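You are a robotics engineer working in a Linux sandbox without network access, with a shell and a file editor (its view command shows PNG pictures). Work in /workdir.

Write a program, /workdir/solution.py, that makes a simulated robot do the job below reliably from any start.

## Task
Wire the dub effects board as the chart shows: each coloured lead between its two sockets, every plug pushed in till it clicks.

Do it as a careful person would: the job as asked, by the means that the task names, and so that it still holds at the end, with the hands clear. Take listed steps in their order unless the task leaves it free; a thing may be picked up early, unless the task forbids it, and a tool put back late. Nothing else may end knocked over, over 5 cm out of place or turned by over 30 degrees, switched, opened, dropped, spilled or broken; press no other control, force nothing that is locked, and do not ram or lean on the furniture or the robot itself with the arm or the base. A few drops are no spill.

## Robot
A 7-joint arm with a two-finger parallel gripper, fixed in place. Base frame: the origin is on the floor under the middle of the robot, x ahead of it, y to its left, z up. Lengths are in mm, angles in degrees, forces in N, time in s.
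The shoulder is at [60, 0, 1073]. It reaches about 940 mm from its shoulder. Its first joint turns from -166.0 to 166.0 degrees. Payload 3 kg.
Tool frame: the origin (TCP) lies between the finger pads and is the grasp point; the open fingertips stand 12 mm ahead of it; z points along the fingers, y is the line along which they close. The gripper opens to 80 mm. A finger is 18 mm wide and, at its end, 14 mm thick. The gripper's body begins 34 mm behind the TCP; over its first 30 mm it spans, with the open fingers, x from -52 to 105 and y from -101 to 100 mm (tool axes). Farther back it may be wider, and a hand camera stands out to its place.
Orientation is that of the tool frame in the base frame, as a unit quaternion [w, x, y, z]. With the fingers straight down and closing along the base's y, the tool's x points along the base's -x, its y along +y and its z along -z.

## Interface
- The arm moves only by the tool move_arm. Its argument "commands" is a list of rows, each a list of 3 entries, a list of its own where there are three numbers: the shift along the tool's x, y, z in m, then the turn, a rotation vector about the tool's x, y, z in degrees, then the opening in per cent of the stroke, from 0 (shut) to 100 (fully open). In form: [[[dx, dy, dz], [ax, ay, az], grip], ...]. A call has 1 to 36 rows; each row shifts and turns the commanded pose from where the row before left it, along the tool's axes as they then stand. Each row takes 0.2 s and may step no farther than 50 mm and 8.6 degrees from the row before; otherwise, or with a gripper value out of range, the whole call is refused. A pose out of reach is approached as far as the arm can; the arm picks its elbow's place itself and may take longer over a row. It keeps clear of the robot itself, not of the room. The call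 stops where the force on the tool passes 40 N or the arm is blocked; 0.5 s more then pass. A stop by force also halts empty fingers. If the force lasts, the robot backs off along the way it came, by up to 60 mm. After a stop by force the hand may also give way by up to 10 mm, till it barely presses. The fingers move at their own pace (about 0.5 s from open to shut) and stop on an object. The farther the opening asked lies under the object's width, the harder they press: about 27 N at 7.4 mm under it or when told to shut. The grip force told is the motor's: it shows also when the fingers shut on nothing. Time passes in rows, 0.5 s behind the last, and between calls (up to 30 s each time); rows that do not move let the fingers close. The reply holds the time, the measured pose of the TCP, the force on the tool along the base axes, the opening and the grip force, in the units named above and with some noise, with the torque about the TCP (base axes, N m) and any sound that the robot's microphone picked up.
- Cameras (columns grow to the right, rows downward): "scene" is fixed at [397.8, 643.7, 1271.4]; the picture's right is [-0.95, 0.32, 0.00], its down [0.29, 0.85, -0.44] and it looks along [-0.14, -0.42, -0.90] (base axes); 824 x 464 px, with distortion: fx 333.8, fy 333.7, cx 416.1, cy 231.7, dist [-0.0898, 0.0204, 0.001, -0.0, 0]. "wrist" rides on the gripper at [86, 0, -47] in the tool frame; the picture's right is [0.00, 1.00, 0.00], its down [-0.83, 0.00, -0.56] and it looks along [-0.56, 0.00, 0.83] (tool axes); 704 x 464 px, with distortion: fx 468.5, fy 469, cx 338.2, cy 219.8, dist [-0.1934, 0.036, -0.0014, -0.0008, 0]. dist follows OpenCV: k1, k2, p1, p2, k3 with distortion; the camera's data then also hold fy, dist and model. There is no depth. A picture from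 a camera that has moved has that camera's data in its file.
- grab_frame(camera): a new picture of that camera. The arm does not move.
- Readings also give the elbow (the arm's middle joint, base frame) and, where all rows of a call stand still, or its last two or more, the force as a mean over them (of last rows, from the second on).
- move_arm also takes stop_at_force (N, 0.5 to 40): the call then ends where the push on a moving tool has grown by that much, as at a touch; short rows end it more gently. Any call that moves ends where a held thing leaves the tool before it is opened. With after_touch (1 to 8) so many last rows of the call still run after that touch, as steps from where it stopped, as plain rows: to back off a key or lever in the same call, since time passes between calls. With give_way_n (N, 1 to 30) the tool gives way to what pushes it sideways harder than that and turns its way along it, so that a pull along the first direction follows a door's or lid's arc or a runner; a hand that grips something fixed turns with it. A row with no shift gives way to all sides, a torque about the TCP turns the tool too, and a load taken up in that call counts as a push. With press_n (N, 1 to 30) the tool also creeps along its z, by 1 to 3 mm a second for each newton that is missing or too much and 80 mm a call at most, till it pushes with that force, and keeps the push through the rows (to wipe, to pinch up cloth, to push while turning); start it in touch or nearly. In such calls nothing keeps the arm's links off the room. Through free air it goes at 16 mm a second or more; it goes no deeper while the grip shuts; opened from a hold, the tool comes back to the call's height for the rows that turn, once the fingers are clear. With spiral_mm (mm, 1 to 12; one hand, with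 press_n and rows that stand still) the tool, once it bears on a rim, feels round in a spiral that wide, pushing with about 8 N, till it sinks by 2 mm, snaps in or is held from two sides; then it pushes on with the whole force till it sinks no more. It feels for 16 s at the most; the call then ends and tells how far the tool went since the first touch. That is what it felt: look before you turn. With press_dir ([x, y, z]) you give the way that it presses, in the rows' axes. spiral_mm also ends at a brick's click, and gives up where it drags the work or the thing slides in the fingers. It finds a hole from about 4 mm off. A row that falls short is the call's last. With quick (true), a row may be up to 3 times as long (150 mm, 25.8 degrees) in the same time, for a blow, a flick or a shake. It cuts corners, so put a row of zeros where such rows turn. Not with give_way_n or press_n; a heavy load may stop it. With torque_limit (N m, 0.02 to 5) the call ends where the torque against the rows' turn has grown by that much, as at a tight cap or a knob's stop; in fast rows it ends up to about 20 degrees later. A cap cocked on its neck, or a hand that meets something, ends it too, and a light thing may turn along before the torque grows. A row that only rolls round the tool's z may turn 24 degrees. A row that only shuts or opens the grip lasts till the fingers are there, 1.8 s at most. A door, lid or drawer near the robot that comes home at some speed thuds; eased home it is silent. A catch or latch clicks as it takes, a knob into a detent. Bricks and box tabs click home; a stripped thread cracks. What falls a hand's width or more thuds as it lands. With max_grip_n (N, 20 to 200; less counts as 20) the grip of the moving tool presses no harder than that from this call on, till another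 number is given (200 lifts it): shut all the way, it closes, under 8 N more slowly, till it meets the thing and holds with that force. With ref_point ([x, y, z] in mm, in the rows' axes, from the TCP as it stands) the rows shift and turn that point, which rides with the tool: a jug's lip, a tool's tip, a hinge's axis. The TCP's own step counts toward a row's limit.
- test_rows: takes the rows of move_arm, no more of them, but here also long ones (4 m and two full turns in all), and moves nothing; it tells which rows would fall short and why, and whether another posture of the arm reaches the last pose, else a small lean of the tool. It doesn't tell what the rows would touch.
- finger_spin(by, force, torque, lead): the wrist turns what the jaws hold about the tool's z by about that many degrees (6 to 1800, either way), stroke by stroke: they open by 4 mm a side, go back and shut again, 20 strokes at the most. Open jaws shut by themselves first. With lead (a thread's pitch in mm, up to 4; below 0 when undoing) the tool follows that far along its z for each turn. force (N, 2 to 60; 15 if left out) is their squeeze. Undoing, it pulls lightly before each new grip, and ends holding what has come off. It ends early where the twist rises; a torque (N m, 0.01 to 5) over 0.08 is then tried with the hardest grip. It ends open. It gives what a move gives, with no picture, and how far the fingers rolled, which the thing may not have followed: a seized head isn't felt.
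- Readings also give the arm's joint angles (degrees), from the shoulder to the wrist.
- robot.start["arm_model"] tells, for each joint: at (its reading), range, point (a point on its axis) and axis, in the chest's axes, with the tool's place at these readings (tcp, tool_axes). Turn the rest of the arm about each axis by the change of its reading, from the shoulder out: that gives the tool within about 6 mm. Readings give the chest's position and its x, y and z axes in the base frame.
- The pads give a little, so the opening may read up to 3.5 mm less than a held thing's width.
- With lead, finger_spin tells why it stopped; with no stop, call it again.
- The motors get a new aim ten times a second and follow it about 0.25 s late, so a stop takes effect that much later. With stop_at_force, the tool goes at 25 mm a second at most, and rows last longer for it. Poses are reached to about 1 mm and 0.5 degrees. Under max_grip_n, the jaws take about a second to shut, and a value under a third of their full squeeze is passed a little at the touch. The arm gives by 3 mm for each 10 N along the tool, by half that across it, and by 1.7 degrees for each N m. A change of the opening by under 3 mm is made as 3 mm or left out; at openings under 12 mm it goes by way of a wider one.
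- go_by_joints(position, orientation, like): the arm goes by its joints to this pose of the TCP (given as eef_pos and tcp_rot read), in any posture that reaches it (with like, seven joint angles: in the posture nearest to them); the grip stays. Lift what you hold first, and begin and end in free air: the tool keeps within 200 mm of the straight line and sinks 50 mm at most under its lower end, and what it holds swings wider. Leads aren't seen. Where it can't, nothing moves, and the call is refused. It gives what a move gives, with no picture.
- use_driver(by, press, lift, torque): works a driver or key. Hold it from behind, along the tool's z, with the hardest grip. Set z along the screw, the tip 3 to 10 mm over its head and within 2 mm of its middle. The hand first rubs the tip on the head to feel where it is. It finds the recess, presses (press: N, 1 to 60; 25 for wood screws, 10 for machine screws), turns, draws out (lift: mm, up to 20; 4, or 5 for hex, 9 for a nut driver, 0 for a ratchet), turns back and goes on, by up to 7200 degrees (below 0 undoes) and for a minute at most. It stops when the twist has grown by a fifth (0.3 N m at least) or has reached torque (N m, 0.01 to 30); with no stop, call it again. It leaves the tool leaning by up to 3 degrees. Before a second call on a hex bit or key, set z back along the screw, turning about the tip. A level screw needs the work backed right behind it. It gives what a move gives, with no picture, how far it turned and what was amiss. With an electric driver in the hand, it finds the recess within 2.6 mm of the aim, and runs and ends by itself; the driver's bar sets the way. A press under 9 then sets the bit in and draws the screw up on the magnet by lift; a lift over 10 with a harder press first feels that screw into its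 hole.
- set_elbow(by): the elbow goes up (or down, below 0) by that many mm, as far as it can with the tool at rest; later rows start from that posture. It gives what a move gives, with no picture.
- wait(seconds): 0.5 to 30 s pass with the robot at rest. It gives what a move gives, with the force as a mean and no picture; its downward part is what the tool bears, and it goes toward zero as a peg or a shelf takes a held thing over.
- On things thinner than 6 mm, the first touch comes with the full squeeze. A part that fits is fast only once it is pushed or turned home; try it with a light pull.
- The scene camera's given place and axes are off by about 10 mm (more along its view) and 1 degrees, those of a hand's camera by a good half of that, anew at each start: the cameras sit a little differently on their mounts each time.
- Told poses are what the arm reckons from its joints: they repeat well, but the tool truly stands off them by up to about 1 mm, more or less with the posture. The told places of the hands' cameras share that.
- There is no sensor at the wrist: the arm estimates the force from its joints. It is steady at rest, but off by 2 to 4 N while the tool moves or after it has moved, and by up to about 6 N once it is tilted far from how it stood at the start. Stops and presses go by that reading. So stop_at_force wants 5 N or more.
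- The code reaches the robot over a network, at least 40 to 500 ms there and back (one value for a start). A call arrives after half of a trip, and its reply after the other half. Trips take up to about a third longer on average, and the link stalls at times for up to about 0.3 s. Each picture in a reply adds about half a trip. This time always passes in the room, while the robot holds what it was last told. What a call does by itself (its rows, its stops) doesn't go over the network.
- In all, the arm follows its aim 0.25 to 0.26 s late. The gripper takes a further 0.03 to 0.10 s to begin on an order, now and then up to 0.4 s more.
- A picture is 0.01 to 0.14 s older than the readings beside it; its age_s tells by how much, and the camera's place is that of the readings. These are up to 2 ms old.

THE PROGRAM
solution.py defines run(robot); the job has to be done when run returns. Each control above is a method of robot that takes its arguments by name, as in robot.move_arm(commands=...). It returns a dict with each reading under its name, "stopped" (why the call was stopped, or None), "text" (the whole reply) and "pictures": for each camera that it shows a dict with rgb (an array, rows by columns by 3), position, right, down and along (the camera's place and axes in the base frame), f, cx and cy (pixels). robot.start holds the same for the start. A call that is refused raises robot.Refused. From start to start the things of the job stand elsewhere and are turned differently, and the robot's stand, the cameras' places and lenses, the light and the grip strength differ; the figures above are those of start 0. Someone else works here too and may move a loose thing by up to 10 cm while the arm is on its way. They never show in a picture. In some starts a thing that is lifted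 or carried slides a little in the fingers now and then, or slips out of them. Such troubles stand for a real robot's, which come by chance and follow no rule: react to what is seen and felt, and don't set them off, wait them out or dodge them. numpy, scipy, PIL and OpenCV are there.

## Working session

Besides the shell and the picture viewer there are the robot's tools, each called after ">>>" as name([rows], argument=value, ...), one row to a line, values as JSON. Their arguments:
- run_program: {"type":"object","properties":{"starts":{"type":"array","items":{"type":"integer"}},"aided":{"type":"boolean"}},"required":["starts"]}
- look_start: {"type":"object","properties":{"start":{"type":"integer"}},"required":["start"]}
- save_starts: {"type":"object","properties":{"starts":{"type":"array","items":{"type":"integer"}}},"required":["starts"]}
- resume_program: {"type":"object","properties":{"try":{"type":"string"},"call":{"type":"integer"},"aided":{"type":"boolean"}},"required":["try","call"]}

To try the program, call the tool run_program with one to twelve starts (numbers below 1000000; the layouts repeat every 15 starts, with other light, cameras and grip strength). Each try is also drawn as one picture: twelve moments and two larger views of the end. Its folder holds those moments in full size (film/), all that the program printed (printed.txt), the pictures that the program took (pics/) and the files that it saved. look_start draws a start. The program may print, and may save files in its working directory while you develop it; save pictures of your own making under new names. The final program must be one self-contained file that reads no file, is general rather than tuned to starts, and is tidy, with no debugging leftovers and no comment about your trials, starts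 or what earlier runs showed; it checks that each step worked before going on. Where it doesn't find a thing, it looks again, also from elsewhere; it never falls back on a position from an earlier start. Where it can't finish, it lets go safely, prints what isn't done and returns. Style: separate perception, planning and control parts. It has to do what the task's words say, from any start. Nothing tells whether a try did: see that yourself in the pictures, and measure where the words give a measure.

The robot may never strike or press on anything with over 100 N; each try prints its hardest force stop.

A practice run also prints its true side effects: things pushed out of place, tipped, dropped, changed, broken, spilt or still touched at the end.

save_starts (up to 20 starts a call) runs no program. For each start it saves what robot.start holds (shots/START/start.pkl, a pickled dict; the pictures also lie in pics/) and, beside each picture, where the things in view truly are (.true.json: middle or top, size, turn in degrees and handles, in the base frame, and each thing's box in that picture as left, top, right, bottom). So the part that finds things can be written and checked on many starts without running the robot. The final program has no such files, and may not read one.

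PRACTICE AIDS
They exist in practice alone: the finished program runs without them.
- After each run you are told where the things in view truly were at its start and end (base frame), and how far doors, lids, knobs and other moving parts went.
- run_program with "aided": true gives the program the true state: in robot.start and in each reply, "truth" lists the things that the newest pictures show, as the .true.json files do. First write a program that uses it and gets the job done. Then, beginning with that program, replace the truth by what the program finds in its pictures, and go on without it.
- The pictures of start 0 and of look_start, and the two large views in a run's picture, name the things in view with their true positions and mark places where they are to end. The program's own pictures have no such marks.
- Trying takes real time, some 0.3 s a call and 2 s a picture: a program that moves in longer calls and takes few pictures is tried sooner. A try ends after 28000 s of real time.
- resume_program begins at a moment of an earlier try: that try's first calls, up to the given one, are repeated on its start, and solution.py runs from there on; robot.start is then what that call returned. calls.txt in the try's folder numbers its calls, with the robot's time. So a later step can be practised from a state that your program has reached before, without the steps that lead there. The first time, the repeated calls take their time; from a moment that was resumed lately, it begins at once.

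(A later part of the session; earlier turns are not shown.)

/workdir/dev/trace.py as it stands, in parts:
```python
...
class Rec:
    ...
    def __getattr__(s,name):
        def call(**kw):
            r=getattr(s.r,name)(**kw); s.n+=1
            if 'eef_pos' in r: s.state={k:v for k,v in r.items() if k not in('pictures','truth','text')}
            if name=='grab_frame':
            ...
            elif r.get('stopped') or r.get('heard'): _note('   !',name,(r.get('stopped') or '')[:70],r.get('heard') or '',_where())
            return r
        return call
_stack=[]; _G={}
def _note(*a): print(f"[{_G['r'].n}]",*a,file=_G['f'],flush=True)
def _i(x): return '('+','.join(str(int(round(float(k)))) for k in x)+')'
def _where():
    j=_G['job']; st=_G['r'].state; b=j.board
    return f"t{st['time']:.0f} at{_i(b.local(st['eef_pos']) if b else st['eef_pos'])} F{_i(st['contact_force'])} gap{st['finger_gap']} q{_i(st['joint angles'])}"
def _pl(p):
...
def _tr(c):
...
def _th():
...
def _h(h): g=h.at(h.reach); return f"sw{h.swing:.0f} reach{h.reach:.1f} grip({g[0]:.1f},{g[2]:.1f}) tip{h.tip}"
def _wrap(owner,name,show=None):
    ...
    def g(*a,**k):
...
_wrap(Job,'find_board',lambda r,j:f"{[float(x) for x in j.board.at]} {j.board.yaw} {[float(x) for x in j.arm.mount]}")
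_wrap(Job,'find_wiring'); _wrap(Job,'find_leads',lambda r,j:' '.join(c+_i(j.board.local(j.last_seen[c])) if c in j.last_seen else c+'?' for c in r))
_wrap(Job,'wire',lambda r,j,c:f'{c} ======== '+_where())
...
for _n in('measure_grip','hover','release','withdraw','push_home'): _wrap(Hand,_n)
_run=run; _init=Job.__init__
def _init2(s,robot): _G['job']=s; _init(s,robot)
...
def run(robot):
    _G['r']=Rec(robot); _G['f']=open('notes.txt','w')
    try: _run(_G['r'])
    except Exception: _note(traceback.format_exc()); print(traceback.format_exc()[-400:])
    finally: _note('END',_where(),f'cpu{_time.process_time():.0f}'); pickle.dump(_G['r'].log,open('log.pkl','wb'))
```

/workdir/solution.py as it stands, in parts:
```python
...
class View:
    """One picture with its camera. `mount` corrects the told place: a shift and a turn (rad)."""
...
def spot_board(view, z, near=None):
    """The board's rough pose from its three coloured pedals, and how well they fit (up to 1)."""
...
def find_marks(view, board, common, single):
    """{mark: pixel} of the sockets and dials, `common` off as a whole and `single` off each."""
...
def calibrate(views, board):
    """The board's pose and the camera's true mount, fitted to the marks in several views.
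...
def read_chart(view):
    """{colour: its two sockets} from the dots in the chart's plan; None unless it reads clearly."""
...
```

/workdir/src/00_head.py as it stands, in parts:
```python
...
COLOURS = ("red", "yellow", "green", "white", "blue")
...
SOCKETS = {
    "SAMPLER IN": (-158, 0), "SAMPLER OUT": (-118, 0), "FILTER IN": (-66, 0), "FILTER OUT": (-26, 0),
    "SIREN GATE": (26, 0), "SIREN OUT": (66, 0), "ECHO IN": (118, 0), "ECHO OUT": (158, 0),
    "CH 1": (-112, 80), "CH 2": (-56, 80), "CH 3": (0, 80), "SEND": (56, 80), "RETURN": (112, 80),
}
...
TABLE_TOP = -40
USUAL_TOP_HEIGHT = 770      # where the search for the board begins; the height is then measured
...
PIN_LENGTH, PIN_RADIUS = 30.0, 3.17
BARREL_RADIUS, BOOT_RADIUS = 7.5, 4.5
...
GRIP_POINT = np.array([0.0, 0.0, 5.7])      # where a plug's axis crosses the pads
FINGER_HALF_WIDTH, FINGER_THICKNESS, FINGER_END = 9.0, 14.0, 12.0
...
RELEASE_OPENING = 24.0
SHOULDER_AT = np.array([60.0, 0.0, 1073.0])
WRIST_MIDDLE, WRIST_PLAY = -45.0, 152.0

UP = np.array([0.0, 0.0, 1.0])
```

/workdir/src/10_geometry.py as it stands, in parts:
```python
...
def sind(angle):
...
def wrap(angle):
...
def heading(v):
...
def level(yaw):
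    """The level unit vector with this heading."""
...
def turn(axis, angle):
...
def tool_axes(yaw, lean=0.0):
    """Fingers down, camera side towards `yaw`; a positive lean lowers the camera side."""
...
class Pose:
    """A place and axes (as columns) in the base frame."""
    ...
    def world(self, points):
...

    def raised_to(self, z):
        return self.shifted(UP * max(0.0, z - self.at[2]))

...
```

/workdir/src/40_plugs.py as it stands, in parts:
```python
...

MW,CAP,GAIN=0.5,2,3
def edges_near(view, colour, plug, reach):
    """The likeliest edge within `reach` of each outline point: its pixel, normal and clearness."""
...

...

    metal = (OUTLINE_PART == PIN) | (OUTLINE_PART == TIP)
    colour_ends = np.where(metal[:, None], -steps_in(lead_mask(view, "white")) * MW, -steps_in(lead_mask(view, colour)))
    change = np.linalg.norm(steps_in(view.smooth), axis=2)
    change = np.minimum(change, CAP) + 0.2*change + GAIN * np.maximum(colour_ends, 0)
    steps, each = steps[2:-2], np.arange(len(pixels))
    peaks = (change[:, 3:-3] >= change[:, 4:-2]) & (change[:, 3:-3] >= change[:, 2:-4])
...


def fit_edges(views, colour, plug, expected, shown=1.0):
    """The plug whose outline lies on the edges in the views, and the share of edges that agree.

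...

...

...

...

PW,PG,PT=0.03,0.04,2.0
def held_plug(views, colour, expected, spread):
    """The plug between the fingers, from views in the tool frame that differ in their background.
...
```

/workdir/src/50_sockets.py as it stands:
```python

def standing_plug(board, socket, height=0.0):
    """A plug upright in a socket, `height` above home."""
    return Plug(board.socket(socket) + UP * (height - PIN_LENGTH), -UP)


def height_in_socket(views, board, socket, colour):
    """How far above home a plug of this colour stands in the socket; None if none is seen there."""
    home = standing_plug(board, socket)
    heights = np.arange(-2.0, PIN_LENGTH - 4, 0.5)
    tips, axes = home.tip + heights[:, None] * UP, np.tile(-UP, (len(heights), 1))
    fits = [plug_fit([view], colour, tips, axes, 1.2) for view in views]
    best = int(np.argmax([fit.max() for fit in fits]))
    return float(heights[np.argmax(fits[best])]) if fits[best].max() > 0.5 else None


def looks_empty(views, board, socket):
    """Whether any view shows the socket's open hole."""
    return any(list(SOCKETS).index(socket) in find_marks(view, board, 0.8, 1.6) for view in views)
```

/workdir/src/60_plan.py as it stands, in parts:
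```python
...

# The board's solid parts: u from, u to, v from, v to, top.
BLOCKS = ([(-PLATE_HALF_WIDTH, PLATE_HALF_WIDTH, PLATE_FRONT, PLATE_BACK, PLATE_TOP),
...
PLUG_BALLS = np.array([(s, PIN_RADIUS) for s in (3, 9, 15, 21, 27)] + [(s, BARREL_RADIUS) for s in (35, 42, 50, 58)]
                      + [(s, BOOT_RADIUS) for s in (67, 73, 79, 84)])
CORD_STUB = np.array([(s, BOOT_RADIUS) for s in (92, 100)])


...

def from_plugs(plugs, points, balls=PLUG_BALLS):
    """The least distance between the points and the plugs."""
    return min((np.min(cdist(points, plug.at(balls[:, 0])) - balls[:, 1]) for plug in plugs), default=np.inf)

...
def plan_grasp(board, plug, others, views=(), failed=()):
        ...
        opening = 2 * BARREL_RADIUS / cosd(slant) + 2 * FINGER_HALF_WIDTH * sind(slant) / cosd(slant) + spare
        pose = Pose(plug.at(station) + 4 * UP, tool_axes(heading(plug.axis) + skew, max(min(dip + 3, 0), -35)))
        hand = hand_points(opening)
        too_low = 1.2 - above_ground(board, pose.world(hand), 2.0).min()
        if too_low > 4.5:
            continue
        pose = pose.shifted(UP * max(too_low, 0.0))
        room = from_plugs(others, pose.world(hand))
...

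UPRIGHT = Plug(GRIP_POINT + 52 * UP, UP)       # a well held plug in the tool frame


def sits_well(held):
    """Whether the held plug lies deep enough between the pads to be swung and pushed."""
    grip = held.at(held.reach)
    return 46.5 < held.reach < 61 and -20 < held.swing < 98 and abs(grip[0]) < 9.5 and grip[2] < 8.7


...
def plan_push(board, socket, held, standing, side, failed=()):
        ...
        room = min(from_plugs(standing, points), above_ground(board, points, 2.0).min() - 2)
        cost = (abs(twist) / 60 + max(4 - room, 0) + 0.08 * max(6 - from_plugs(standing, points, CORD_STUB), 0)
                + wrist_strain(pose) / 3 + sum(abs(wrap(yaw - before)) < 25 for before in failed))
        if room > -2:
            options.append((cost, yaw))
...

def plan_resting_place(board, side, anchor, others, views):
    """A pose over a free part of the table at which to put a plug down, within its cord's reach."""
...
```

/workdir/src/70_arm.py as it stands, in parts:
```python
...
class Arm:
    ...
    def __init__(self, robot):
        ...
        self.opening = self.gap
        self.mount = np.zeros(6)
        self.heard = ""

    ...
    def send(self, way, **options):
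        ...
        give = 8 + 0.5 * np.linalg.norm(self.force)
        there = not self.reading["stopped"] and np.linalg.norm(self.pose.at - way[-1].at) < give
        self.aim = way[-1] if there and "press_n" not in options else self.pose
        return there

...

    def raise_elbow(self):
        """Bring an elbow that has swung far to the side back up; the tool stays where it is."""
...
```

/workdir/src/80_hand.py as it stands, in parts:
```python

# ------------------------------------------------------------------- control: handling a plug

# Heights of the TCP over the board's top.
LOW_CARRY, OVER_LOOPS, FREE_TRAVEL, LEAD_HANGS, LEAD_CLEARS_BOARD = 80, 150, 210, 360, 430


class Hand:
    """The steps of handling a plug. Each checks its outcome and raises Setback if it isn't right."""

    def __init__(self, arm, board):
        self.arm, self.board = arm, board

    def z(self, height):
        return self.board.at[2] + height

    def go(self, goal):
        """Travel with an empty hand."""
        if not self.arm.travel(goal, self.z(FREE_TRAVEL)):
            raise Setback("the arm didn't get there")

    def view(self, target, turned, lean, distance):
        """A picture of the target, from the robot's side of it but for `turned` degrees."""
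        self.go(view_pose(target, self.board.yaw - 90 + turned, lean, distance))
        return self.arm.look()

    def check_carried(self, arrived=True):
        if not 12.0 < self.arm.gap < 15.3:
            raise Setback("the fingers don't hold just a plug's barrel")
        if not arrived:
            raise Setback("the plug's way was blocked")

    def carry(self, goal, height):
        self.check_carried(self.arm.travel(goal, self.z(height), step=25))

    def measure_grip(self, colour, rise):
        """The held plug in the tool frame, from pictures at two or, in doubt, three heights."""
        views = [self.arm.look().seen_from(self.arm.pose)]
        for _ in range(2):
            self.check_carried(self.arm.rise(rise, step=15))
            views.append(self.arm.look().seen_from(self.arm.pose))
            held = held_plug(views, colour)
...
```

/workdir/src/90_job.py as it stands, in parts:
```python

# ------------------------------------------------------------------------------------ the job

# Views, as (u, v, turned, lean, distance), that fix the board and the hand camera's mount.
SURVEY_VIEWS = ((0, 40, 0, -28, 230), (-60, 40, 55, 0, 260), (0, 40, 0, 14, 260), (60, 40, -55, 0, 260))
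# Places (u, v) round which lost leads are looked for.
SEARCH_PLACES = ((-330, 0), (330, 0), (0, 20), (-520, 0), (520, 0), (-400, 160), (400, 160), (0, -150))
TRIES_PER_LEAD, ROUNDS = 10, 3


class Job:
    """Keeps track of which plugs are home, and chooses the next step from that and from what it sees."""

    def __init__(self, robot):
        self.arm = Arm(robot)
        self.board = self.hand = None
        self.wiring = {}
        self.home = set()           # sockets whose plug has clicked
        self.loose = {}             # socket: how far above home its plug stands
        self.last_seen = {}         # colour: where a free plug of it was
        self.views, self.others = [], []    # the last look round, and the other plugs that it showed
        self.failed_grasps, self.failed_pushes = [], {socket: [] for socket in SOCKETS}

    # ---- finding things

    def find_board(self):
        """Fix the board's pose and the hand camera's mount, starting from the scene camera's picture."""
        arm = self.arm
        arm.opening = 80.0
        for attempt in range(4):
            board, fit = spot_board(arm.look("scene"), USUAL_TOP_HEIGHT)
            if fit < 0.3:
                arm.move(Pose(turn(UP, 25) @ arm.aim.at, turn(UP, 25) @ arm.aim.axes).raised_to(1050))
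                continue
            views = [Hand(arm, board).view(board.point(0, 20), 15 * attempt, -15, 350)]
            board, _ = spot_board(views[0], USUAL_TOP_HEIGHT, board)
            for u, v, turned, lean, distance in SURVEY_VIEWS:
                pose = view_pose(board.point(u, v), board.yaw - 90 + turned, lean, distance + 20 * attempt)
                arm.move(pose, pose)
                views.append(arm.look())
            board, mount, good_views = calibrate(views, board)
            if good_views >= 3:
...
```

View /workdir/tmp/a.png

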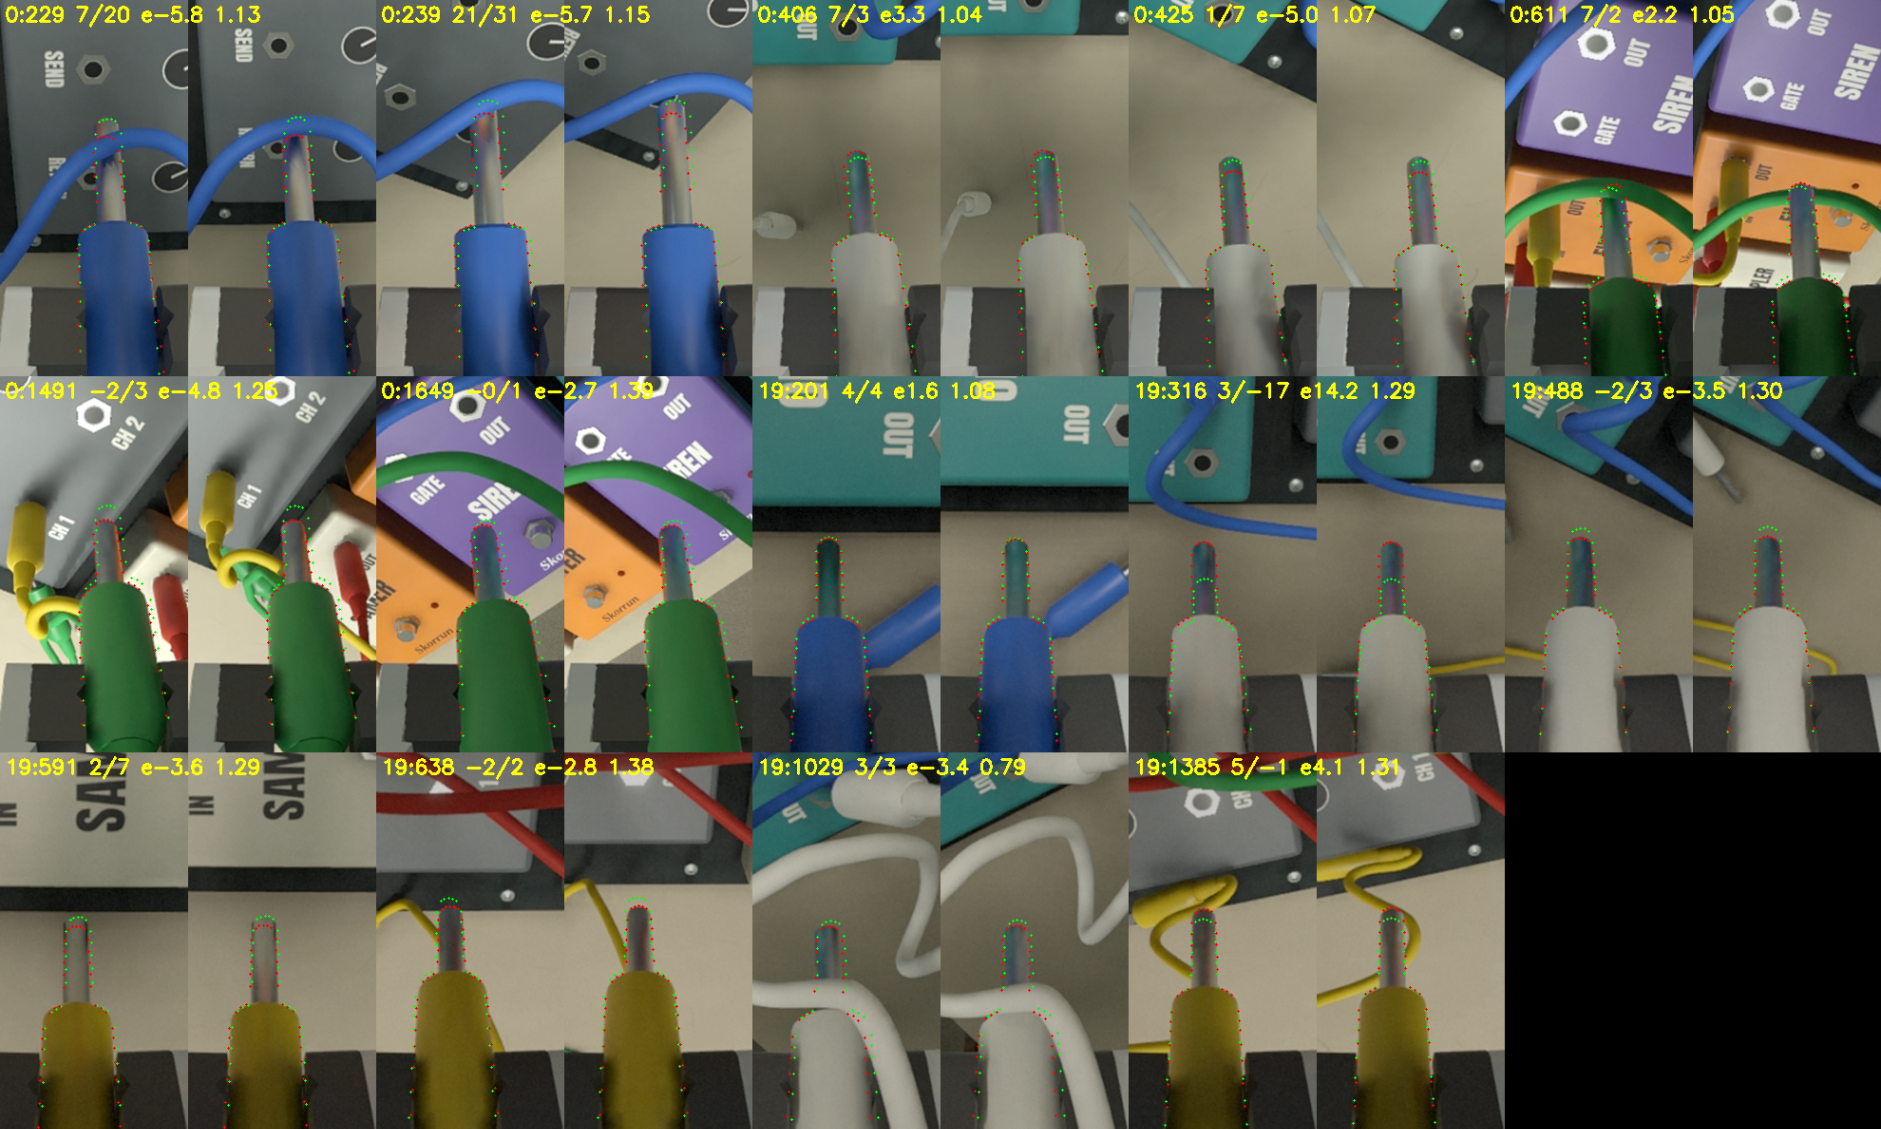

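```bash
cd /workdir && python3 - <<'E'
p='/workdir/src/40_plugs.py'; s=open(p).read()
s=s.replace("MW,CAP,GAIN=0.5,2,3\n","").replace('''    colour_ends = np.where(metal[:, None], -steps_in(lead_mask(view, "white")) * MW, -steps_in(lead_mask(view, colour)))
    change = np.linalg.norm(steps_in(view.smooth), axis=2)
    change = np.minimum(change, CAP) + 0.2*change + GAIN * np.maximum(colour_ends, 0)
''','''    colour_ends = -np.where(metal[:, None], 0.5 * steps_in(lead_mask(view, "white")), steps_in(lead_mask(view, colour)))
    change = np.linalg.norm(steps_in(view.smooth), axis=2)
    change = np.minimum(change, 2.0) + 0.2 * change + 3 * np.maximum(colour_ends, 0)
''').replace("PW,PG,PT=0.03,0.04,2.0\n","").replace("PG *","0.04 *").replace("PT *","2 *").replace("PW *","0.03 *")
s=s.replace("def fit_edges(views, colour, plug, expected, shown=1.0):","def fit_edges(views, colour, plug, expected=lambda guess: [], shown=1.0):")
open(p,'w').write(s)

p='/workdir/src/10_geometry.py'; s=open(p).read()
s=s.replace('''    def raised_to(self, z):''','''    def turned(self, axis, angle, about):
        spin = turn(axis, angle)
        return Pose(about + spin @ (self.at - about), spin @ self.axes)

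    def raised_to(self, z):''')
open(p,'w').write(s)

open('/workdir/src/50_sockets.py','w').write('''

def standing_plug(board, socket, height=0.0):
    """A plug upright in a socket, `height` above home."""
    return Plug(board.socket(socket) + UP * (height - PIN_LENGTH), -UP)


def height_in_socket(views, board, socket, colour):
    """How far above home a plug of this colour stands in the socket; None if none is seen there."""
    heights = np.arange(-2.0, PIN_LENGTH - 4, 0.5)
    tips, axes = standing_plug(board, socket).tip + heights[:, None] * UP, np.tile(-UP, (len(heights), 1))
    fits = np.array([plug_fit([view], colour, tips, axes, 1.2) for view in views])
    return float(heights[np.argmax(np.sum(fits ** 2, axis=0))]) if fits.max() > 0.5 else None


def looks_empty(views, board, socket):
    """Whether any view shows the socket's open hole."""
    return any(list(SOCKETS).index(socket) in find_marks(view, board, 0.8, 1.6) for view in views)

''')

p='/workdir/src/60_plan.py'; s=open(p).read()
s=s.replace('''(67, 73, 79, 84)])
CORD_STUB = np.array([(s, BOOT_RADIUS) for s in (92, 100)])
''','''(67, 73)])
''').replace("def from_plugs(plugs, points, balls=PLUG_BALLS):","def from_plugs(plugs, points):").replace("plug.at(balls[:, 0])) - balls[:, 1])","plug.at(PLUG_BALLS[:, 0])) - PLUG_BALLS[:, 1])")
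s=s.replace('''        pose = Pose(plug.at(station) + 4 * UP, tool_axes(heading(plug.axis) + skew, max(min(dip + 3, 0), -35)))
        hand = hand_points(opening)
        too_low = 1.2 - above_ground(board, pose.world(hand), 2.0).min()
        if too_low > 4.5:
            continue
''','''        pose = Pose(plug.at(station) + 2.5 * UP, tool_axes(heading(plug.axis) + skew, max(min(dip + 5, 0), -35)))
        hand = hand_points(opening)
        leeway = np.where(hand[:, 2] < FINGER_END, 2.5, -0.5)        # only the fingertips may brush the ground
        too_low = np.max(leeway - above_ground(board, pose.world(hand), 2.0))
        if too_low > 6:
            continue
''')
s=s.replace('''UPRIGHT = Plug(GRIP_POINT + 52 * UP, UP)       # a well held plug in the tool frame


def sits_well(held):
    """Whether the held plug lies deep enough between the pads to be swung and pushed."""
    grip = held.at(held.reach)
    return 46.5 < held.reach < 61 and -20 < held.swing < 98 and abs(grip[0]) < 9.5 and grip[2] < 8.7
''','''UPRIGHT = held_as(0.0, 52.0, 0.0)       # a plug in the middle of the pads, along the fingers


def when_swung(held):
    """How a held plug is likely to sit once it is swung upright: it creeps away from the camera."""
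    return held_as(3.5, held.reach + 1, held.offset - 6.5 * sind(held.swing))


def sits_well(held):
    """Whether the held plug lies deep enough between the pads to be swung and pushed."""
    return 45 < held.reach < 61.5 and -20 < held.swing < 104 and -9.5 < when_swung(held).offset < 8
''')
s=s.replace('''        cost = (abs(twist) / 60 + max(4 - room, 0) + 0.08 * max(6 - from_plugs(standing, points, CORD_STUB), 0)
                + wrist_strain(pose) / 3 + sum(abs(wrap(yaw - before)) < 25 for before in failed))
''','''        cost = (abs(twist) / 45 + max(2 - room, 0) + wrist_strain(pose) / 3
                + 0.7 * sum(abs(wrap(yaw - before)) < 25 for before in failed))
''')
s=s.replace('''def plan_resting_place(''','''def plan_order(wiring, lying):
    """The leads, given the u at which each lies, in the order in which to wire them.

    Those next to the board come first, but none whose first plug another lead would be laid out over.
    """
    anchors = {colour: plan_anchor(wiring[colour], np.sign(u)) for colour, u in lying.items()}

    def in_way_of(colour, other):
        (u, v), (other_u, other_v) = SOCKETS[anchors[colour][0]], SOCKETS[anchors[other][0]]
        return v == other_v and (u - other_u) * anchors[other][1] > 0

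    order = []
    while len(order) < len(lying):
        left = [colour for colour in lying if colour not in order]
        order.append(min(left, key=lambda colour: (any(in_way_of(colour, other) for other in left), abs(lying[colour]))))
    return order + [colour for colour in COLOURS if colour not in order]


def lay_out_path(board, socket, side, aside):
    """Poses from one at which the lead hangs free, by one at which its other plug lands, to the socket."""
    u, v = SOCKETS[socket]
    out, across = max(side * u + 140, 265), 0.6 * v + aside
    return [Pose(board.point(*place), tool_axes(board.inward(side))) for place in
            ((side * (out + 25), across, LEAD_HANGS), (side * out, across, LEAD_LANDS), (u, v, OVER_LOOPS))]


def plan_resting_place(''')
s=s.replace('''# The board's solid parts''','''# Heights of the TCP over the board's top.
LOW_CARRY, OVER_LOOPS, FREE_TRAVEL = 80, 140, 210
LEAD_LANDS, LEAD_HANGS, LEAD_CLEARS_BOARD = 255, 345, 430

# The board's solid parts''')
open(p,'w').write(s)

p='/workdir/src/70_arm.py'; s=open(p).read()
s=s.replace('''        self.mount = np.zeros(6)
''','''        self.mount, self.table_colour = np.zeros(6), None
''')
s=s.replace('''        there = not self.reading["stopped"] and np.linalg.norm(self.pose.at - way[-1].at) < give
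        self.aim = way[-1] if there and "press_n" not in options else self.pose
''','''        there = (not self.reading["stopped"] and "out of reach" not in self.reading["text"]
                 and np.linalg.norm(self.pose.at - way[-1].at) < give)
        self.aim = way[-1] if there else self.pose
''')
a=s.index('    def raise_elbow')
s=s[:a]+'''    def settle(self):
        """In free air: come to rest and count from there, which takes the arm's small lag out."""
        self.rest()
        self.aim = self.pose

    def bear(self, force, most=4.0):
        """One step towards bearing down with this force, or pulling if it is below 0, giving way sideways."""
        sideways = np.clip(SIDE_GIVE * self.force[:2], -1.5, 1.5)
        self.move(self.aim.shifted(np.r_[sideways, np.clip(AXIAL_GIVE * (self.force[2] - force), -most, most)]))

    def centre_elbow(self):
        """In free air: bring an elbow that has drifted to the side back over the line to the tool."""
        if abs(self.joints[2]) > 22:
            like = [heading(self.aim.at - SHOULDER_AT), 20.0, 0.0, 110.0, 0.0, 55.0, wrist_angle(self.aim)]
            with suppress(self.robot.Refused):
                self.reading = self.robot.go_by_joints(position=self.reading["eef_pos"],
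                                                       orientation=self.reading["tcp_rot"], like=like)
                self.aim = self.pose

    def look(self, camera="wrist"):
        picture = self.robot.grab_frame(camera=camera)["pictures"][camera]
        return View(picture, self.mount, self.table_colour) if camera == "wrist" else View(picture)

'''
open(p,'w').write(s)
p='/workdir/src/00_head.py'; s=open(p).read()
s=s.replace('''WRIST_MIDDLE, WRIST_PLAY = -45.0, 152.0
''','''WRIST_MIDDLE, WRIST_PLAY = -45.0, 152.0
AXIAL_GIVE, SIDE_GIVE = 0.4, 0.25       # how far the arm yields to a newton
''')
open(p,'w').write(s)

open('/workdir/src/80_hand.py','w').write('''
# ------------------------------------------------------------------- control: handling a plug

PUSH_FORCE = 21.0


class Hand:
    """The steps of handling a plug. Each checks its outcome and raises Setback if it isn't right."""

    def __init__(self, arm, board):
        self.arm, self.board = arm, board

    def z(self, height):
        return self.board.at[2] + height

    def go(self, goal):
        """Travel with an empty hand."""
        if not self.arm.travel(goal, self.z(FREE_TRAVEL)):
            raise Setback("the arm didn't get there")

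    def view(self, target, turned, lean, distance):
        """A picture of the target, from the robot's side of it but for `turned` degrees."""
        self.go(view_pose(target, self.board.yaw - 90 + turned, lean, distance))
        return self.arm.look()

    def check_carried(self, arrived=True):
        if not 12.0 < self.arm.gap < 15.3:
            raise Setback("the fingers don't hold just a plug's barrel")
        if not arrived:
            raise Setback("the plug's way was blocked")

    def carry(self, goal, height):
        self.check_carried(self.arm.travel(goal, self.z(height), step=25))

    def measure_grip(self, colour, expected, spread):
        """The held plug in the tool frame, from pictures at two or, in doubt, three heights."""
        views = [self.arm.look().seen_from(self.arm.pose)]
        for _ in range(2):
            self.check_carried(self.arm.rise(25, step=15))
            views.append(self.arm.look().seen_from(self.arm.pose))
            held = held_plug(views, colour, expected, np.array(spread))
            if held.score > 1.0:
                break
        if held.score < 0.55:
            raise Setback("the held plug isn't seen clearly")
        return held

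    def hover(self, grasp, height):
        """Go above the grasp with the fingers open for it."""
        self.arm.opening = grasp.opening
        above = grasp.pose.shifted(UP * height)
        if np.linalg.norm((above.at - self.arm.aim.at)[:2]) > 25:
            self.go(above)
        elif not self.arm.travel(above, self.arm.aim.at[2]):
            raise Setback("the arm didn't get there")

    def pick(self, grasp):
        """Lower the fingers round the plug, shut them and lift it off; returns where they shut."""
        arm = self.arm
        arm.move(grasp.pose, step=6, stop_at_force=12)
        if arm.pose.at[2] > grasp.pose.at[2] + 5.5:
            raise Setback("something is in the fingers' way")
        arm.open_to(0.0)
        self.check_carried()
        shut_at = arm.pose
        self.check_carried(arm.rise(40, step=15))
        return shut_at

    def swing_upright(self, held, side, height):
        """Turn the plug between the pads by easing its tip against the outer pedal's wall."""
        arm, path = self.arm, pivot_path(self.board, held, side)
        outward = -level(self.board.inward(side))
        self.carry(path[0].shifted(12 * outward + 30 * UP), height)
        self.check_carried(arm.move(path[0].shifted(12 * outward), step=15))
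        self.check_carried(arm.move(*path, step=3, swing=3))
        self.check_carried(arm.move(arm.aim.shifted(10 * outward), arm.aim.shifted(10 * outward + 15 * UP), step=8))

    def lay_out(self, socket, side, aside):
        """Let the lead hang, then bring the plug over its socket so that the other one lands on the table."""
        arm, board = self.arm, self.board
        hanging, *descent = lay_out_path(board, socket, side, aside)
        here = np.sign(board.local(arm.aim.at)[0])
        if here == side:
            start = arm.aim.raised_to(self.z(FREE_TRAVEL))
            path = [start, *turning_path(start, hanging, arm.joints[6])]
        else:
            start = Pose(board.point(here * 220, WALL_V, LEAD_CLEARS_BOARD), tool_axes(arm.aim.yaw))
            across = Pose(board.point(side * 220, WALL_V, LEAD_CLEARS_BOARD), hanging.axes)
            path = [start, *turning_path(start, across, arm.joints[6]), hanging]
        self.check_carried(arm.glide(*path, step=22))
        self.check_carried(arm.rest(3))
        self.check_carried(arm.glide(*descent, step=15))

    def feed_pin(self, socket, held, yaw):
        """Lower the pin into the socket. If it meets the rim, feel along the line that the camera judges worst."""
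        arm = self.arm

        def at(height, ahead=0.0):
            return over_socket(self.board, socket, held, yaw, height).shifted(ahead * level(yaw))

        self.check_carried(arm.travel(at(45), arm.aim.at[2], step=20))
        self.check_carried(arm.move(at(7), step=8, stop_at_force=10))
        arm.settle()
        for ahead in (0.0, -2.4, 2.4, -4.8, 4.8):
            entered = arm.move(at(4, ahead), at(-8, ahead), step=2.5, stop_at_force=7)
            self.check_carried()
            if entered or arm.pose.at[2] < at(-4.5).at[2]:
                return
            arm.move(at(5, ahead), step=5)
        raise Setback("the pin didn't find the socket")

    def push_home(self, socket):
        """Push the plug down its socket, rocking it where it binds; True if it clicks."""
        arm, mouth = self.arm, self.board.socket(socket)
        rocks, clicks = [3.0, 4.5, 6.0], arm.heard.count("snap")
        for _ in range(24):
            before = arm.pose.at[2]
            arm.bear(PUSH_FORCE)
            if arm.heard.count("snap") > clicks or arm.pose.at[2] < mouth[2] + FINGER_END + 5:
                break
            if arm.force[2] > PUSH_FORCE - 5 and arm.pose.at[2] > before - 0.7:
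                if not rocks:
                    break
                angle = rocks.pop(0)
                arm.move(*[arm.aim.turned(arm.aim.axes[:, 1], way * angle, mouth) for way in (1, -1, 0)], swing=1.5)
                if arm.heard.count("snap") > clicks:
                    break
        arm.bear(3.0, most=9.0)
        return arm.heard.count("snap") > clicks

    def grip_standing(self, socket, height, yaw):
        """From just above it, grip a plug that stands in a socket."""
        arm = self.arm
        arm.open_to(RELEASE_OPENING)
        grip = over_socket(self.board, socket, UPRIGHT, yaw, height - PIN_LENGTH)
        arm.move(grip, step=5, stop_at_force=15)
        if arm.pose.at[2] > grip.at[2] + 7:
            raise Setback("something is in the fingers' way")
        arm.open_to(0.0)
        self.check_carried()

    def pull_out(self, socket):
        """Draw the gripped plug straight out of its socket."""
        arm = self.arm
        for _ in range(16):
            if arm.pose.at[2] > self.board.socket(socket)[2] + 52:
                break
            arm.bear(-PUSH_FORCE)
        self.check_carried(arm.rise(50, step=8))

    def withdraw(self):
        """Rise clear of the leads; where one hangs on the hand, turn the hand out from under it."""
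        arm = self.arm
        for twist in (0, 30, -60, 0):
            if twist:
                arm.move(arm.aim.turned(UP, twist, arm.aim.at).shifted(-10 * UP), step=5, stop_at_force=10)
            if arm.move(arm.aim.raised_to(self.z(FREE_TRAVEL)), step=25, stop_at_force=7):
                arm.centre_elbow()
                return

    def release(self):
        """Let go of a standing plug; returns a close picture of it."""
        self.arm.open_to(RELEASE_OPENING)
        self.arm.rise(70, step=10, stop_at_force=10)
        view = self.arm.look()
        self.withdraw()
        return view

    def put_down(self, place, height):
        """Carry whatever the fingers hold to a place on the table, and leave it there."""
        arm = self.arm
        arm.move(arm.aim.raised_to(self.z(height)), step=20, stop_at_force=15)
        above = place.shifted(85 * UP)
        trail = 0.5 * max(arm.aim.at[2] - self.z(FREE_TRAVEL), 0.0)       # so that a hanging lead isn't heaped
        outside = above.shifted(trail * np.sign(self.board.local(place.at)[0]) * self.board.axes[:, 0])
        arm.move(*arm.path_to(outside, arm.aim.at[2])[:-1], above, step=20)
        arm.move(place.shifted(16 * UP), step=8, stop_at_force=6)
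        arm.open_to(45.0)
        arm.rise(60, step=15)

''')

open('/workdir/src/90_job.py','w').write('''
# ------------------------------------------------------------------------------------ the job

# Views, as (u, v, turned, lean, distance), that fix the board and the hand camera's mount.
SURVEY_VIEWS = ((0, 40, 0, -28, 230), (-60, 40, 55, 0, 260), (0, 40, 0, 14, 260), (60, 40, -55, 0, 260))
# Places (u, v) round which lost leads are looked for.
SEARCH_PLACES = ((-330, 0), (330, 0), (0, 20), (-520, 0), (520, 0), (-400, 160), (400, 160), (0, -130))
# How far (swing, reach, offset) a held plug tends to be from what is expected of it.
SPREAD_PICKED, SPREAD_SWUNG, SPREAD_CARRIED, SPREAD_UPSET = (5, 1.5, 1.5), (2.5, 3, 1.8), (2.5, 1.5, 1.2), (8, 4, 2.5)
TRIES_PER_LEAD, ROUNDS = 8, 3


def side_of(socket):
    return 1 if SOCKETS[socket][0] > 0 else -1


class Job:
    """Keeps track of which plugs are home, and chooses the next step from that and from what it sees."""

    def __init__(self, robot):
        self.arm = Arm(robot)
        self.board = self.hand = None
        self.wiring = {}
        self.home = set()           # sockets whose plug has clicked
        self.loose = {}             # socket: how far above home a plug stands that hasn't
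        self.last_seen = {}         # colour: where a free plug of it was
        self.views, self.others = [], []    # the last look round, and the other plugs that it showed
        self.failed_grasps, self.failed_pushes = [], {socket: [] for socket in SOCKETS}

    # ---- finding things

    def find_board(self):
        """Fix the board's pose and the hand camera's mount, starting from the scene camera's picture."""
        arm = self.arm
        arm.opening = 80.0
        for attempt in range(4):
            board, fit = spot_board(arm.look("scene"), USUAL_TOP_HEIGHT)
            if fit < 0.3:
                arm.move(arm.aim.turned(UP, 25, SHOULDER_AT).raised_to(USUAL_TOP_HEIGHT + LEAD_LANDS))
                continue
            views = [Hand(arm, board).view(board.point(0, 20), 15 * attempt, -15, 350)]
            board, _ = spot_board(views[0], USUAL_TOP_HEIGHT, board)
            for u, v, turned, lean, distance in SURVEY_VIEWS:
                pose = view_pose(board.point(u, v), board.yaw - 90 + turned, lean, distance + 20 * attempt)
                arm.move(pose, pose)
                views.append(arm.look())
            board, mount, good_views = calibrate(views, board)
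            if good_views >= 3:
                self.board, self.hand = board, Hand(arm, board)
                arm.mount, arm.table_colour = mount, table_colour(views, board)
                return
        raise Setback("the board wasn't found")

    def find_wiring(self):
        """Read the chart until two pictures agree."""
        readings = []
        for u, distance in product((0, 50, -50, 130, -130), (400, 440)):
            wiring = read_chart(self.hand.view(self.board.point(u, 330, 80), 0, 32, distance))
            if wiring and wiring in readings:
                self.wiring = wiring
                return
            readings.append(wiring)
        raise Setback("the chart couldn't be read")

    def standing(self, but=None):
        return [standing_plug(self.board, socket, self.loose.get(socket, 0.0))
                for socket in self.home | set(self.loose) if socket != but]

    def free_plugs(self, views, colour, flat=False):
        """The plugs of a colour that the views show outside the sockets."""
        taken = np.array([plug.middle for plug in self.standing()]).reshape(-1, 3)

        def possible(points):
            apart = np.linalg.norm(points[..., None, :2] - taken[:, :2], axis=-1).min(axis=-1, initial=np.inf)
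            return (above_ground(self.board, points, 4.0 * flat) > BARREL_RADIUS - 3) & (apart > 11)

        count = 2 - sum(socket in self.home or socket in self.loose for socket in self.wiring[colour])
        plugs = find_plugs(views, colour, self.board.table_z, possible, flat) if count else []
        return [plug for plug in plugs if possible(plug.middle)][:count]

    def find_leads(self):
        """Note where each lead lies."""
        views = [self.hand.view(self.board.point(side * 350, 0, TABLE_TOP), -10 * side, -12, 390) for side in (-1, 1)]
        for colour in COLOURS:
            plugs = [plug for view in views for plug in self.free_plugs([view], colour, flat=True)]
            if plugs:
                self.last_seen[colour] = max(plugs, key=lambda plug: plug.score).middle

    def look_round(self, colour, place, turned):
        """Two pictures of a place; returns the colour's plugs there and notes all the others."""
        place = np.array([place[0], place[1], self.board.table_z])
        self.arm.opening = 80.0
        self.views = [self.hand.view(place, turned + half, -8, 340) for half in (-35, 35)]
        found = {each: self.free_plugs(self.views, each) for each in COLOURS}
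        self.others = self.standing() + [plug for each in COLOURS if each != colour for plug in found[each]]
        return [fit_edges(self.views, colour, plug)[0] for plug in found[colour]]

    def choose_plug(self, colour, anchor):
        """A free plug of the colour that can be grasped, with its grasp; None if there is none."""
        places = [self.last_seen[colour]] if colour in self.last_seen else []
        if anchor:
            u, v = SOCKETS[anchor]
            places += [self.board.point(u + along, v + across) for along, across in
                       ((170 * side_of(anchor), 0), (0, 0), (-170 * side_of(anchor), 0), (0, -150))]
        else:
            places += [self.board.point(u, v) for u, v in SEARCH_PLACES]
        for place in places:
            plugs = self.look_round(colour, place, (0, -20, 20)[len(self.failed_grasps) % 3])
            options = []
            for plug in plugs:
                others = self.others + [other for other in plugs if other is not plug]
                grasp = plan_grasp(self.board, plug, others, self.views, self.failed_grasps)
                if grasp:
                    options.append((grasp.cost + 10 * (1 - plug.score), len(options), plug, grasp, others))
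            if options:
                _, _, plug, grasp, self.others = min(options)
                return plug, grasp
            if anchor and any(plug.score > 0.75 for plug in plugs):
                break
        return None

    # ---- handling one plug

    def pick_up(self, colour, plug, grasp):
        """Check from close by that the plug is still there, then take it; returns it in the tool frame."""
        hand, arm = self.hand, self.arm

        def seen_again(height):
            hand.hover(grasp, height)
            view = arm.look()
            found = plug_again(view, colour, plug)
            if found is None or np.linalg.norm(found.middle - plug.middle) > 9:
                raise Setback("the plug isn't where it was seen")
            return view, found

        self.last_seen[colour] = plug.middle
        try:
            close_view, _ = seen_again(110)
            plug = fit_edges(self.views + [close_view], colour, plug)[0]
            grasp = plan_grasp(self.board, plug, self.others, [close_view], self.failed_grasps) or grasp
            _, plug = seen_again(35)
            grasp = plan_grasp(self.board, plug, self.others, [close_view], self.failed_grasps) or grasp
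            arm.aim = arm.pose
            hand.hover(grasp, 25)
            taken = plug.seen_from(hand.pick(grasp))
        except Setback:
            self.failed_grasps.append(grasp.pose)
            raise
        return hand.measure_grip(colour, taken, SPREAD_PICKED)

    def stand_upright(self, colour, held, side, height):
        """Swing the plug until it points along the fingers."""
        for _ in range(3):
            if not sits_well(held):
                raise Setback("the plug sits badly in the fingers")
            if held.swing < 14:
                return held
            self.hand.swing_upright(held, side, height)
            held, height = self.hand.measure_grip(colour, when_swung(held), SPREAD_SWUNG), 0
        raise Setback("the plug doesn't stay upright")

    def push_yaw(self, socket, held, side):
        yaw = plan_push(self.board, socket, held, self.standing(but=socket), side, self.failed_pushes[socket])
        if yaw is None:
            raise Setback("the hand has no room at the socket")
        return yaw

    def insert(self, colour, socket, held, side):
        """Bring the upright plug over the socket, look at it once more, push it home and let go."""
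        hand, spread = self.hand, SPREAD_CARRIED
        for _ in range(3):
            hand.carry(over_socket(self.board, socket, held, self.push_yaw(socket, held, side), 75), OVER_LOOPS)
            held = self.stand_upright(colour, hand.measure_grip(colour, held, spread), side, OVER_LOOPS)
            yaw, spread = self.push_yaw(socket, held, side), SPREAD_UPSET
            try:
                hand.carry(over_socket(self.board, socket, held, yaw, 80), OVER_LOOPS)
                hand.feed_pin(socket, held, yaw)
            except Setback:
                hand.check_carried(self.arm.rise(60, step=8))
            else:
                if hand.push_home(socket):
                    return self.let_go_in(colour, socket)
                height = max(self.arm.pose.world(held.tip)[2] - standing_plug(self.board, socket).tip[2], 0.0)
                if height < PIN_LENGTH - 12:        # deep enough to stand while the fingers take a better hold
                    self.loose[socket], held = height, UPRIGHT
                    hand.grip_standing(socket, height + 3, yaw)
                    if hand.push_home(socket):
                        return self.let_go_in(colour, socket)
                self.pull_out(socket)
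            self.failed_pushes[socket].append(yaw)
        raise Setback("the plug didn't go in")

    def let_go_in(self, colour, socket):
        self.home.add(socket)
        self.loose.pop(socket, None)
        self.judge([self.hand.release()], colour, socket)

    def judge(self, views, colour, socket):
        """Bring the record of a socket in line with the pictures; returns the height of its plug."""
        height = height_in_socket(views, self.board, socket, colour)
        if height is not None and socket not in self.home:
            self.loose[socket] = height
        elif height is None and looks_empty(views, self.board, socket):
            self.home.discard(socket)
            self.loose.pop(socket, None)
        return height

    def grip_in(self, socket, height):
        """Go to the plug that stands in a socket, and grip it."""
        yaw = self.push_yaw(socket, UPRIGHT, side_of(socket))
        self.arm.opening = RELEASE_OPENING
        self.hand.go(over_socket(self.board, socket, UPRIGHT, yaw, height + 50))
        try:
            self.hand.grip_standing(socket, height, yaw)
        except Setback:
            self.failed_pushes[socket].append(yaw)
            raise

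    def pull_out(self, socket):
        self.hand.pull_out(socket)
        self.home.discard(socket)
        self.loose.pop(socket, None)

    def press_in(self, colour, socket):
        """Push home a plug that stands in its socket without having clicked; failing that, put it in afresh."""
        self.grip_in(socket, self.loose[socket])
        if self.hand.push_home(socket):
            return self.let_go_in(colour, socket)
        self.pull_out(socket)
        self.insert(colour, socket, UPRIGHT, side_of(socket))

    def anchor_lead(self, colour, held, lies, attempt):
        """Lay the lead out and put its first plug in."""
        socket, side = plan_anchor(self.wiring[colour], lies)
        aside = (0, -40, 30)[attempt % 3]
        self.hand.lay_out(socket, side, aside)
        self.last_seen[colour] = lay_out_path(self.board, socket, side, aside)[0].at
        self.insert(colour, socket, held, side)

    def anchor_of(self, colour):
        return next((socket for socket in self.wiring[colour] if socket in self.home), None)

    def side_for(self, point, anchor):
        """The side of the board at which to handle a plug that is now at this point."""
        u = self.board.local(point)[0]
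        return side_of(anchor) if anchor and abs(u) < WALL_U else np.sign(u)

    def next_step(self, colour, attempt):
        """Put one more plug of the lead in."""
        sockets, anchor = self.wiring[colour], self.anchor_of(colour)
        for socket in sockets:
            if socket in self.loose:
                return self.press_in(colour, socket)
        choice = self.choose_plug(colour, anchor)
        if choice is None and anchor is None:
            raise Setback("no plug of the lead can be grasped")
        if choice is None:      # the free plug is out of the fingers' reach: lay the lead out afresh
            self.grip_in(anchor, 0.0)
            self.pull_out(anchor)
            self.hand.check_carried(self.arm.move(self.arm.aim.raised_to(self.hand.z(LEAD_HANGS)), stop_at_force=12))
            return self.anchor_lead(colour, UPRIGHT, side_of(anchor), attempt)
        side = self.side_for(choice[0].middle, anchor)
        on_board = abs(self.board.local(choice[0].middle)[0]) < WALL_U
        held = self.pick_up(colour, *choice)
        if on_board and not anchor:
            raise Setback("the lead lies on the board")
        held = self.stand_upright(colour, held, side, OVER_LOOPS if on_board else LOW_CARRY)
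        if anchor:
            self.insert(colour, next(socket for socket in sockets if socket != anchor), held, side)
        else:
            self.anchor_lead(colour, held, side, attempt)

    def recover(self, colour):
        """After a setback: put down what the fingers hold, rise, and see what the sockets hold."""
        arm, anchor = self.arm, self.anchor_of(colour)
        on_board = abs(self.board.local(arm.pose.at)[0]) < WALL_U
        if arm.opening == 0 and arm.gap > 11:
            place = plan_resting_place(self.board, self.side_for(arm.pose.at, anchor), anchor, self.others, self.views)
            self.hand.put_down(place, LOW_CARRY if not on_board else OVER_LOOPS if anchor else LEAD_HANGS)
            self.last_seen[colour] = place.at
        elif arm.opening == 0:
            self.last_seen[colour] = arm.pose.at
            arm.open_to(RELEASE_OPENING)
        self.hand.withdraw()
        if on_board or "pop" in arm.heard:
            self.inspect()

    # ---- the whole

    def inspect(self):
        """Look at all the sockets from three sides; returns those whose clicked plug seems to stand proud."""
        self.arm.opening, self.arm.heard = 80.0, ""
        views = [self.hand.view(self.board.point(u, 40), turned, 10, 350) for u, turned in ((-60, 50), (0, 0), (60, -50))]
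        heights = {(colour, socket): self.judge(views, colour, socket) for colour in COLOURS for socket in self.wiring[colour]}
        return [pair for pair, height in heights.items() if pair[1] in self.home and height is not None and height > 4]

    def make_sure(self, colour, socket):
        """Look closer at a plug that seems to have lifted since it clicked, and push it back if it has."""
        views = [self.hand.view(self.board.socket(socket), turned, 10, 270) for turned in (-60, -20, 20, 60)]
        height = height_in_socket(views, self.board, socket, colour)
        if height is not None and height > 4:
            self.grip_in(socket, height)
            self.hand.push_home(socket)
            self.let_go_in(colour, socket)

    def unfinished(self):
        return [colour for colour in COLOURS if not self.wiring or not self.home.issuperset(self.wiring[colour])]

    def attempt(self, colour, step, *details):
        """Take a step with a lead; after a setback, get ready for the next."""
        try:
            step(colour, *details)
        except (Setback, self.arm.robot.Refused) as setback:
            print(f"{colour} lead: {setback}; going on from there")
            with suppress(Setback):
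                self.recover(colour)

    def wire(self, colour):
        self.failed_grasps = []
        for attempt in range(TRIES_PER_LEAD):
            if colour in self.unfinished():
                self.attempt(colour, self.next_step, attempt)

    def do(self):
        self.find_board()
        self.find_wiring()
        self.find_leads()
        order = plan_order(self.wiring, {colour: self.board.local(place)[0] for colour, place in self.last_seen.items()})
        for _ in range(ROUNDS):
            for colour in order:
                self.wire(colour)
            for colour, socket in self.inspect():
                self.attempt(colour, self.make_sure, socket)
            if not self.unfinished():
                return

    def stand_clear(self):
        arm = self.arm
        if arm.opening == 0:
            arm.open_to(RELEASE_OPENING)
        arm.move(arm.aim.raised_to(USUAL_TOP_HEIGHT + LEAD_LANDS), step=20)


def run(robot):
    job = Job(robot)
    try:
        job.do()
    except (Setback, robot.Refused) as trouble:
        print(f"Stopped: {trouble}")
    job.stand_clear()
    left = job.unfinished()
    print(f"Not done: the {', '.join(left)} lead" if left else "All five leads are wired.")
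''')

p='/workdir/dev/trace.py'; s=open(p).read()
s=s.replace('''            r=getattr(s.r,name)(**kw); s.n+=1
''','''            if s.state['time']>_CAP: raise _Cap()
            r=getattr(s.r,name)(**kw); s.n+=1
''').replace('''            return r
        return call''','''            if name!='grab_frame': print(f"[{s.n}] {'/'.join(_stack[-2:])} {name} {len(kw.get('commands',[]))} {_where(1)} {r.get('heard') or ''} {(r.get('stopped') or '')[:40]}",file=_G['c'],flush=True)
            return r
        return call
class _Cap(BaseException): pass
_CAP=1400''')
s=s.replace('''def _where():
    j=_G['job']; st=_G['r'].state; b=j.board
''','''def _where(fine=0):
    j=_G['job']; st=_G['r'].state; b=j.board
    if fine and b: return f"t{st['time']:.0f} aim{b.local(j.arm.aim.at)} at{b.local(st['eef_pos'])} F{np.array(st['contact_force'])@b.axes} gap{st['finger_gap']} q{_i(st['joint angles'])}"
''')
a=s.index("_wrap(Job,'find_wiring')"); b=s.index("_run=run;")
s=s[:a]+'''_wrap(Job,'find_wiring'); _wrap(Job,'find_leads',lambda r,j:' '.join(c+_i(j.board.local(j.last_seen[c])) if c in j.last_seen else c+'?' for c in COLOURS))
_wrap(Job,'wire',lambda r,j,c:f'{c} ======== '+_where())
_wrap(Job,'look_round',lambda r,j,c,p,t:f"{c} {_i(j.board.local(p))} {[_pl(x) for x in r]} {_tr(c)}")
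_wrap(Job,'inspect',lambda r,j:f"{len(j.home)} {j.loose} {r} "+' '.join(f"{_i(j.board.local(t['centre']))}" for t in _G['r'].truth or [] if t['name'].endswith('plug')))
_wrap(Job,'recover',_w); _wrap(Job,'insert'); _wrap(Job,'pick_up'); _wrap(Job,'stand_upright'); _wrap(Job,'grip_in',_w); _wrap(Job,'pull_out',_w); _wrap(Job,'make_sure',_w)
_wrap(globals(),'plug_again',lambda r,v,c,p:f"{_pl(r)} {_tr(c)}")
_wrap(globals(),'held_plug',lambda r,v,c,e,s:f"{_h(r)} sc{r.score:.2f} n{len(v)} {_th()}")
_wrap(globals(),'height_in_socket',lambda r,v,b,s,c:f"{s} {r}" if (r is None and s in _G['job'].home) or (r is not None and abs(r)>2) or len(v)==1 else None)
_wrap(Hand,'pick',lambda r,h,g:f"open{g.opening:.0f} cost{g.cost:.1f} yaw{wrap(g.pose.yaw-h.board.yaw):.0f} dz{r.at[2]-g.pose.at[2]:.1f} "+_where())
_wrap(Hand,'feed_pin',lambda r,h,s,held,yaw:f"{s} yaw{wrap(yaw-h.board.yaw):.0f} "+_where())
_wrap(Hand,'push_home',lambda r,h,s:f"{s} {r} "+_where())
for _n in('swing_upright','lay_out','put_down','grip_standing'): _wrap(Hand,_n,_w)
for _n in('measure_grip','hover','release','withdraw'): _wrap(Hand,_n)
'''+s[b:]
s=s.replace("_G['f']=open('notes.txt','w')","_G['f']=open('notes.txt','w'); _G['c']=open('moves.txt','w')").replace("    except Exception: _note(traceback","    except _Cap: print('CAPPED')\n    except Exception: _note(traceback")
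open(p,'w').write(s)
E
dev/build.sh; python3 -m pyflakes solution.py 2>/dev/null | head; python3 - <<'E'
exec(open('/workdir/dev/load.py').read())
W={'red':['SAMPLER OUT','FILTER IN'],'yellow':['FILTER OUT','CH 1'],'green':['SIREN OUT','CH 2'],'white':['ECHO OUT','RETURN'],'blue':['ECHO IN','SEND']}
ly=dict(red=-232,blue=254,yellow=314,white=-326,green=-462)
print(plan_order(W,ly),{c:plan_anchor(W[c],np.sign(ly[c])) for c in W})
b=Board([404,432,770],-45); h=held_as(4.,52.,-5.5); print(h,h.swing,h.reach,h.offset, held_as(88.,52.,1.).offset, when_swung(held_as(88.,52.,1.)).offset)
st=[]
for s,side in (('SAMPLER OUT',-1),('FILTER IN',-1),('ECHO IN',1),('SEND',1),('ECHO OUT',1),('RETURN',1),('CH 2',-1),('SIREN OUT',-1),('CH 1',-1),('FILTER OUT',-1)):
    print(s,[wrap(plan_push(b,s,held_as(sw,52.,-5.5),st,side)-b.inward(side)) for sw in (0.,4.,8.,12.)]); st.append(standing_plug(b,s))
E
```

```text
1701 solution.py
['red', 'blue', 'white', 'green', 'yellow'] {'red': ('SAMPLER OUT', -1), 'yellow': ('CH 1', -1), 'green': ('CH 2', -1), 'white': ('ECHO OUT', 1), 'blue': ('ECHO IN', 1)}
Plug(tip=array([-1.86,  0.  , 57.96]), axis=array([0.07, 0.  , 1.  ]), score=0.0) 4.0 51.99999999999999 -5.499999999999999 1.0000000000000004 -5.496040375624122
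SAMPLER OUT [0.0, 0.0, 0.0, 0.0]
FILTER IN [0.0, 0.0, 0.0, 0.0]
ECHO IN [0.0, 0.0, 0.0, 0.0]
SEND [0.0, 0.0, 0.0, 0.0]
ECHO OUT [0.0, 0.0, 0.0, 0.0]
RETURN [0.0, 0.0, 0.0, 0.0]
CH 2 [0.0, 0.0, 0.0, -15.0]
SIREN OUT [0.0, 0.0, 0.0, -15.0]
CH 1 [0.0, 0.0, 0.0, 0.0]
FILTER OUT [0.0, 0.0, 0.0, -15.0]
```

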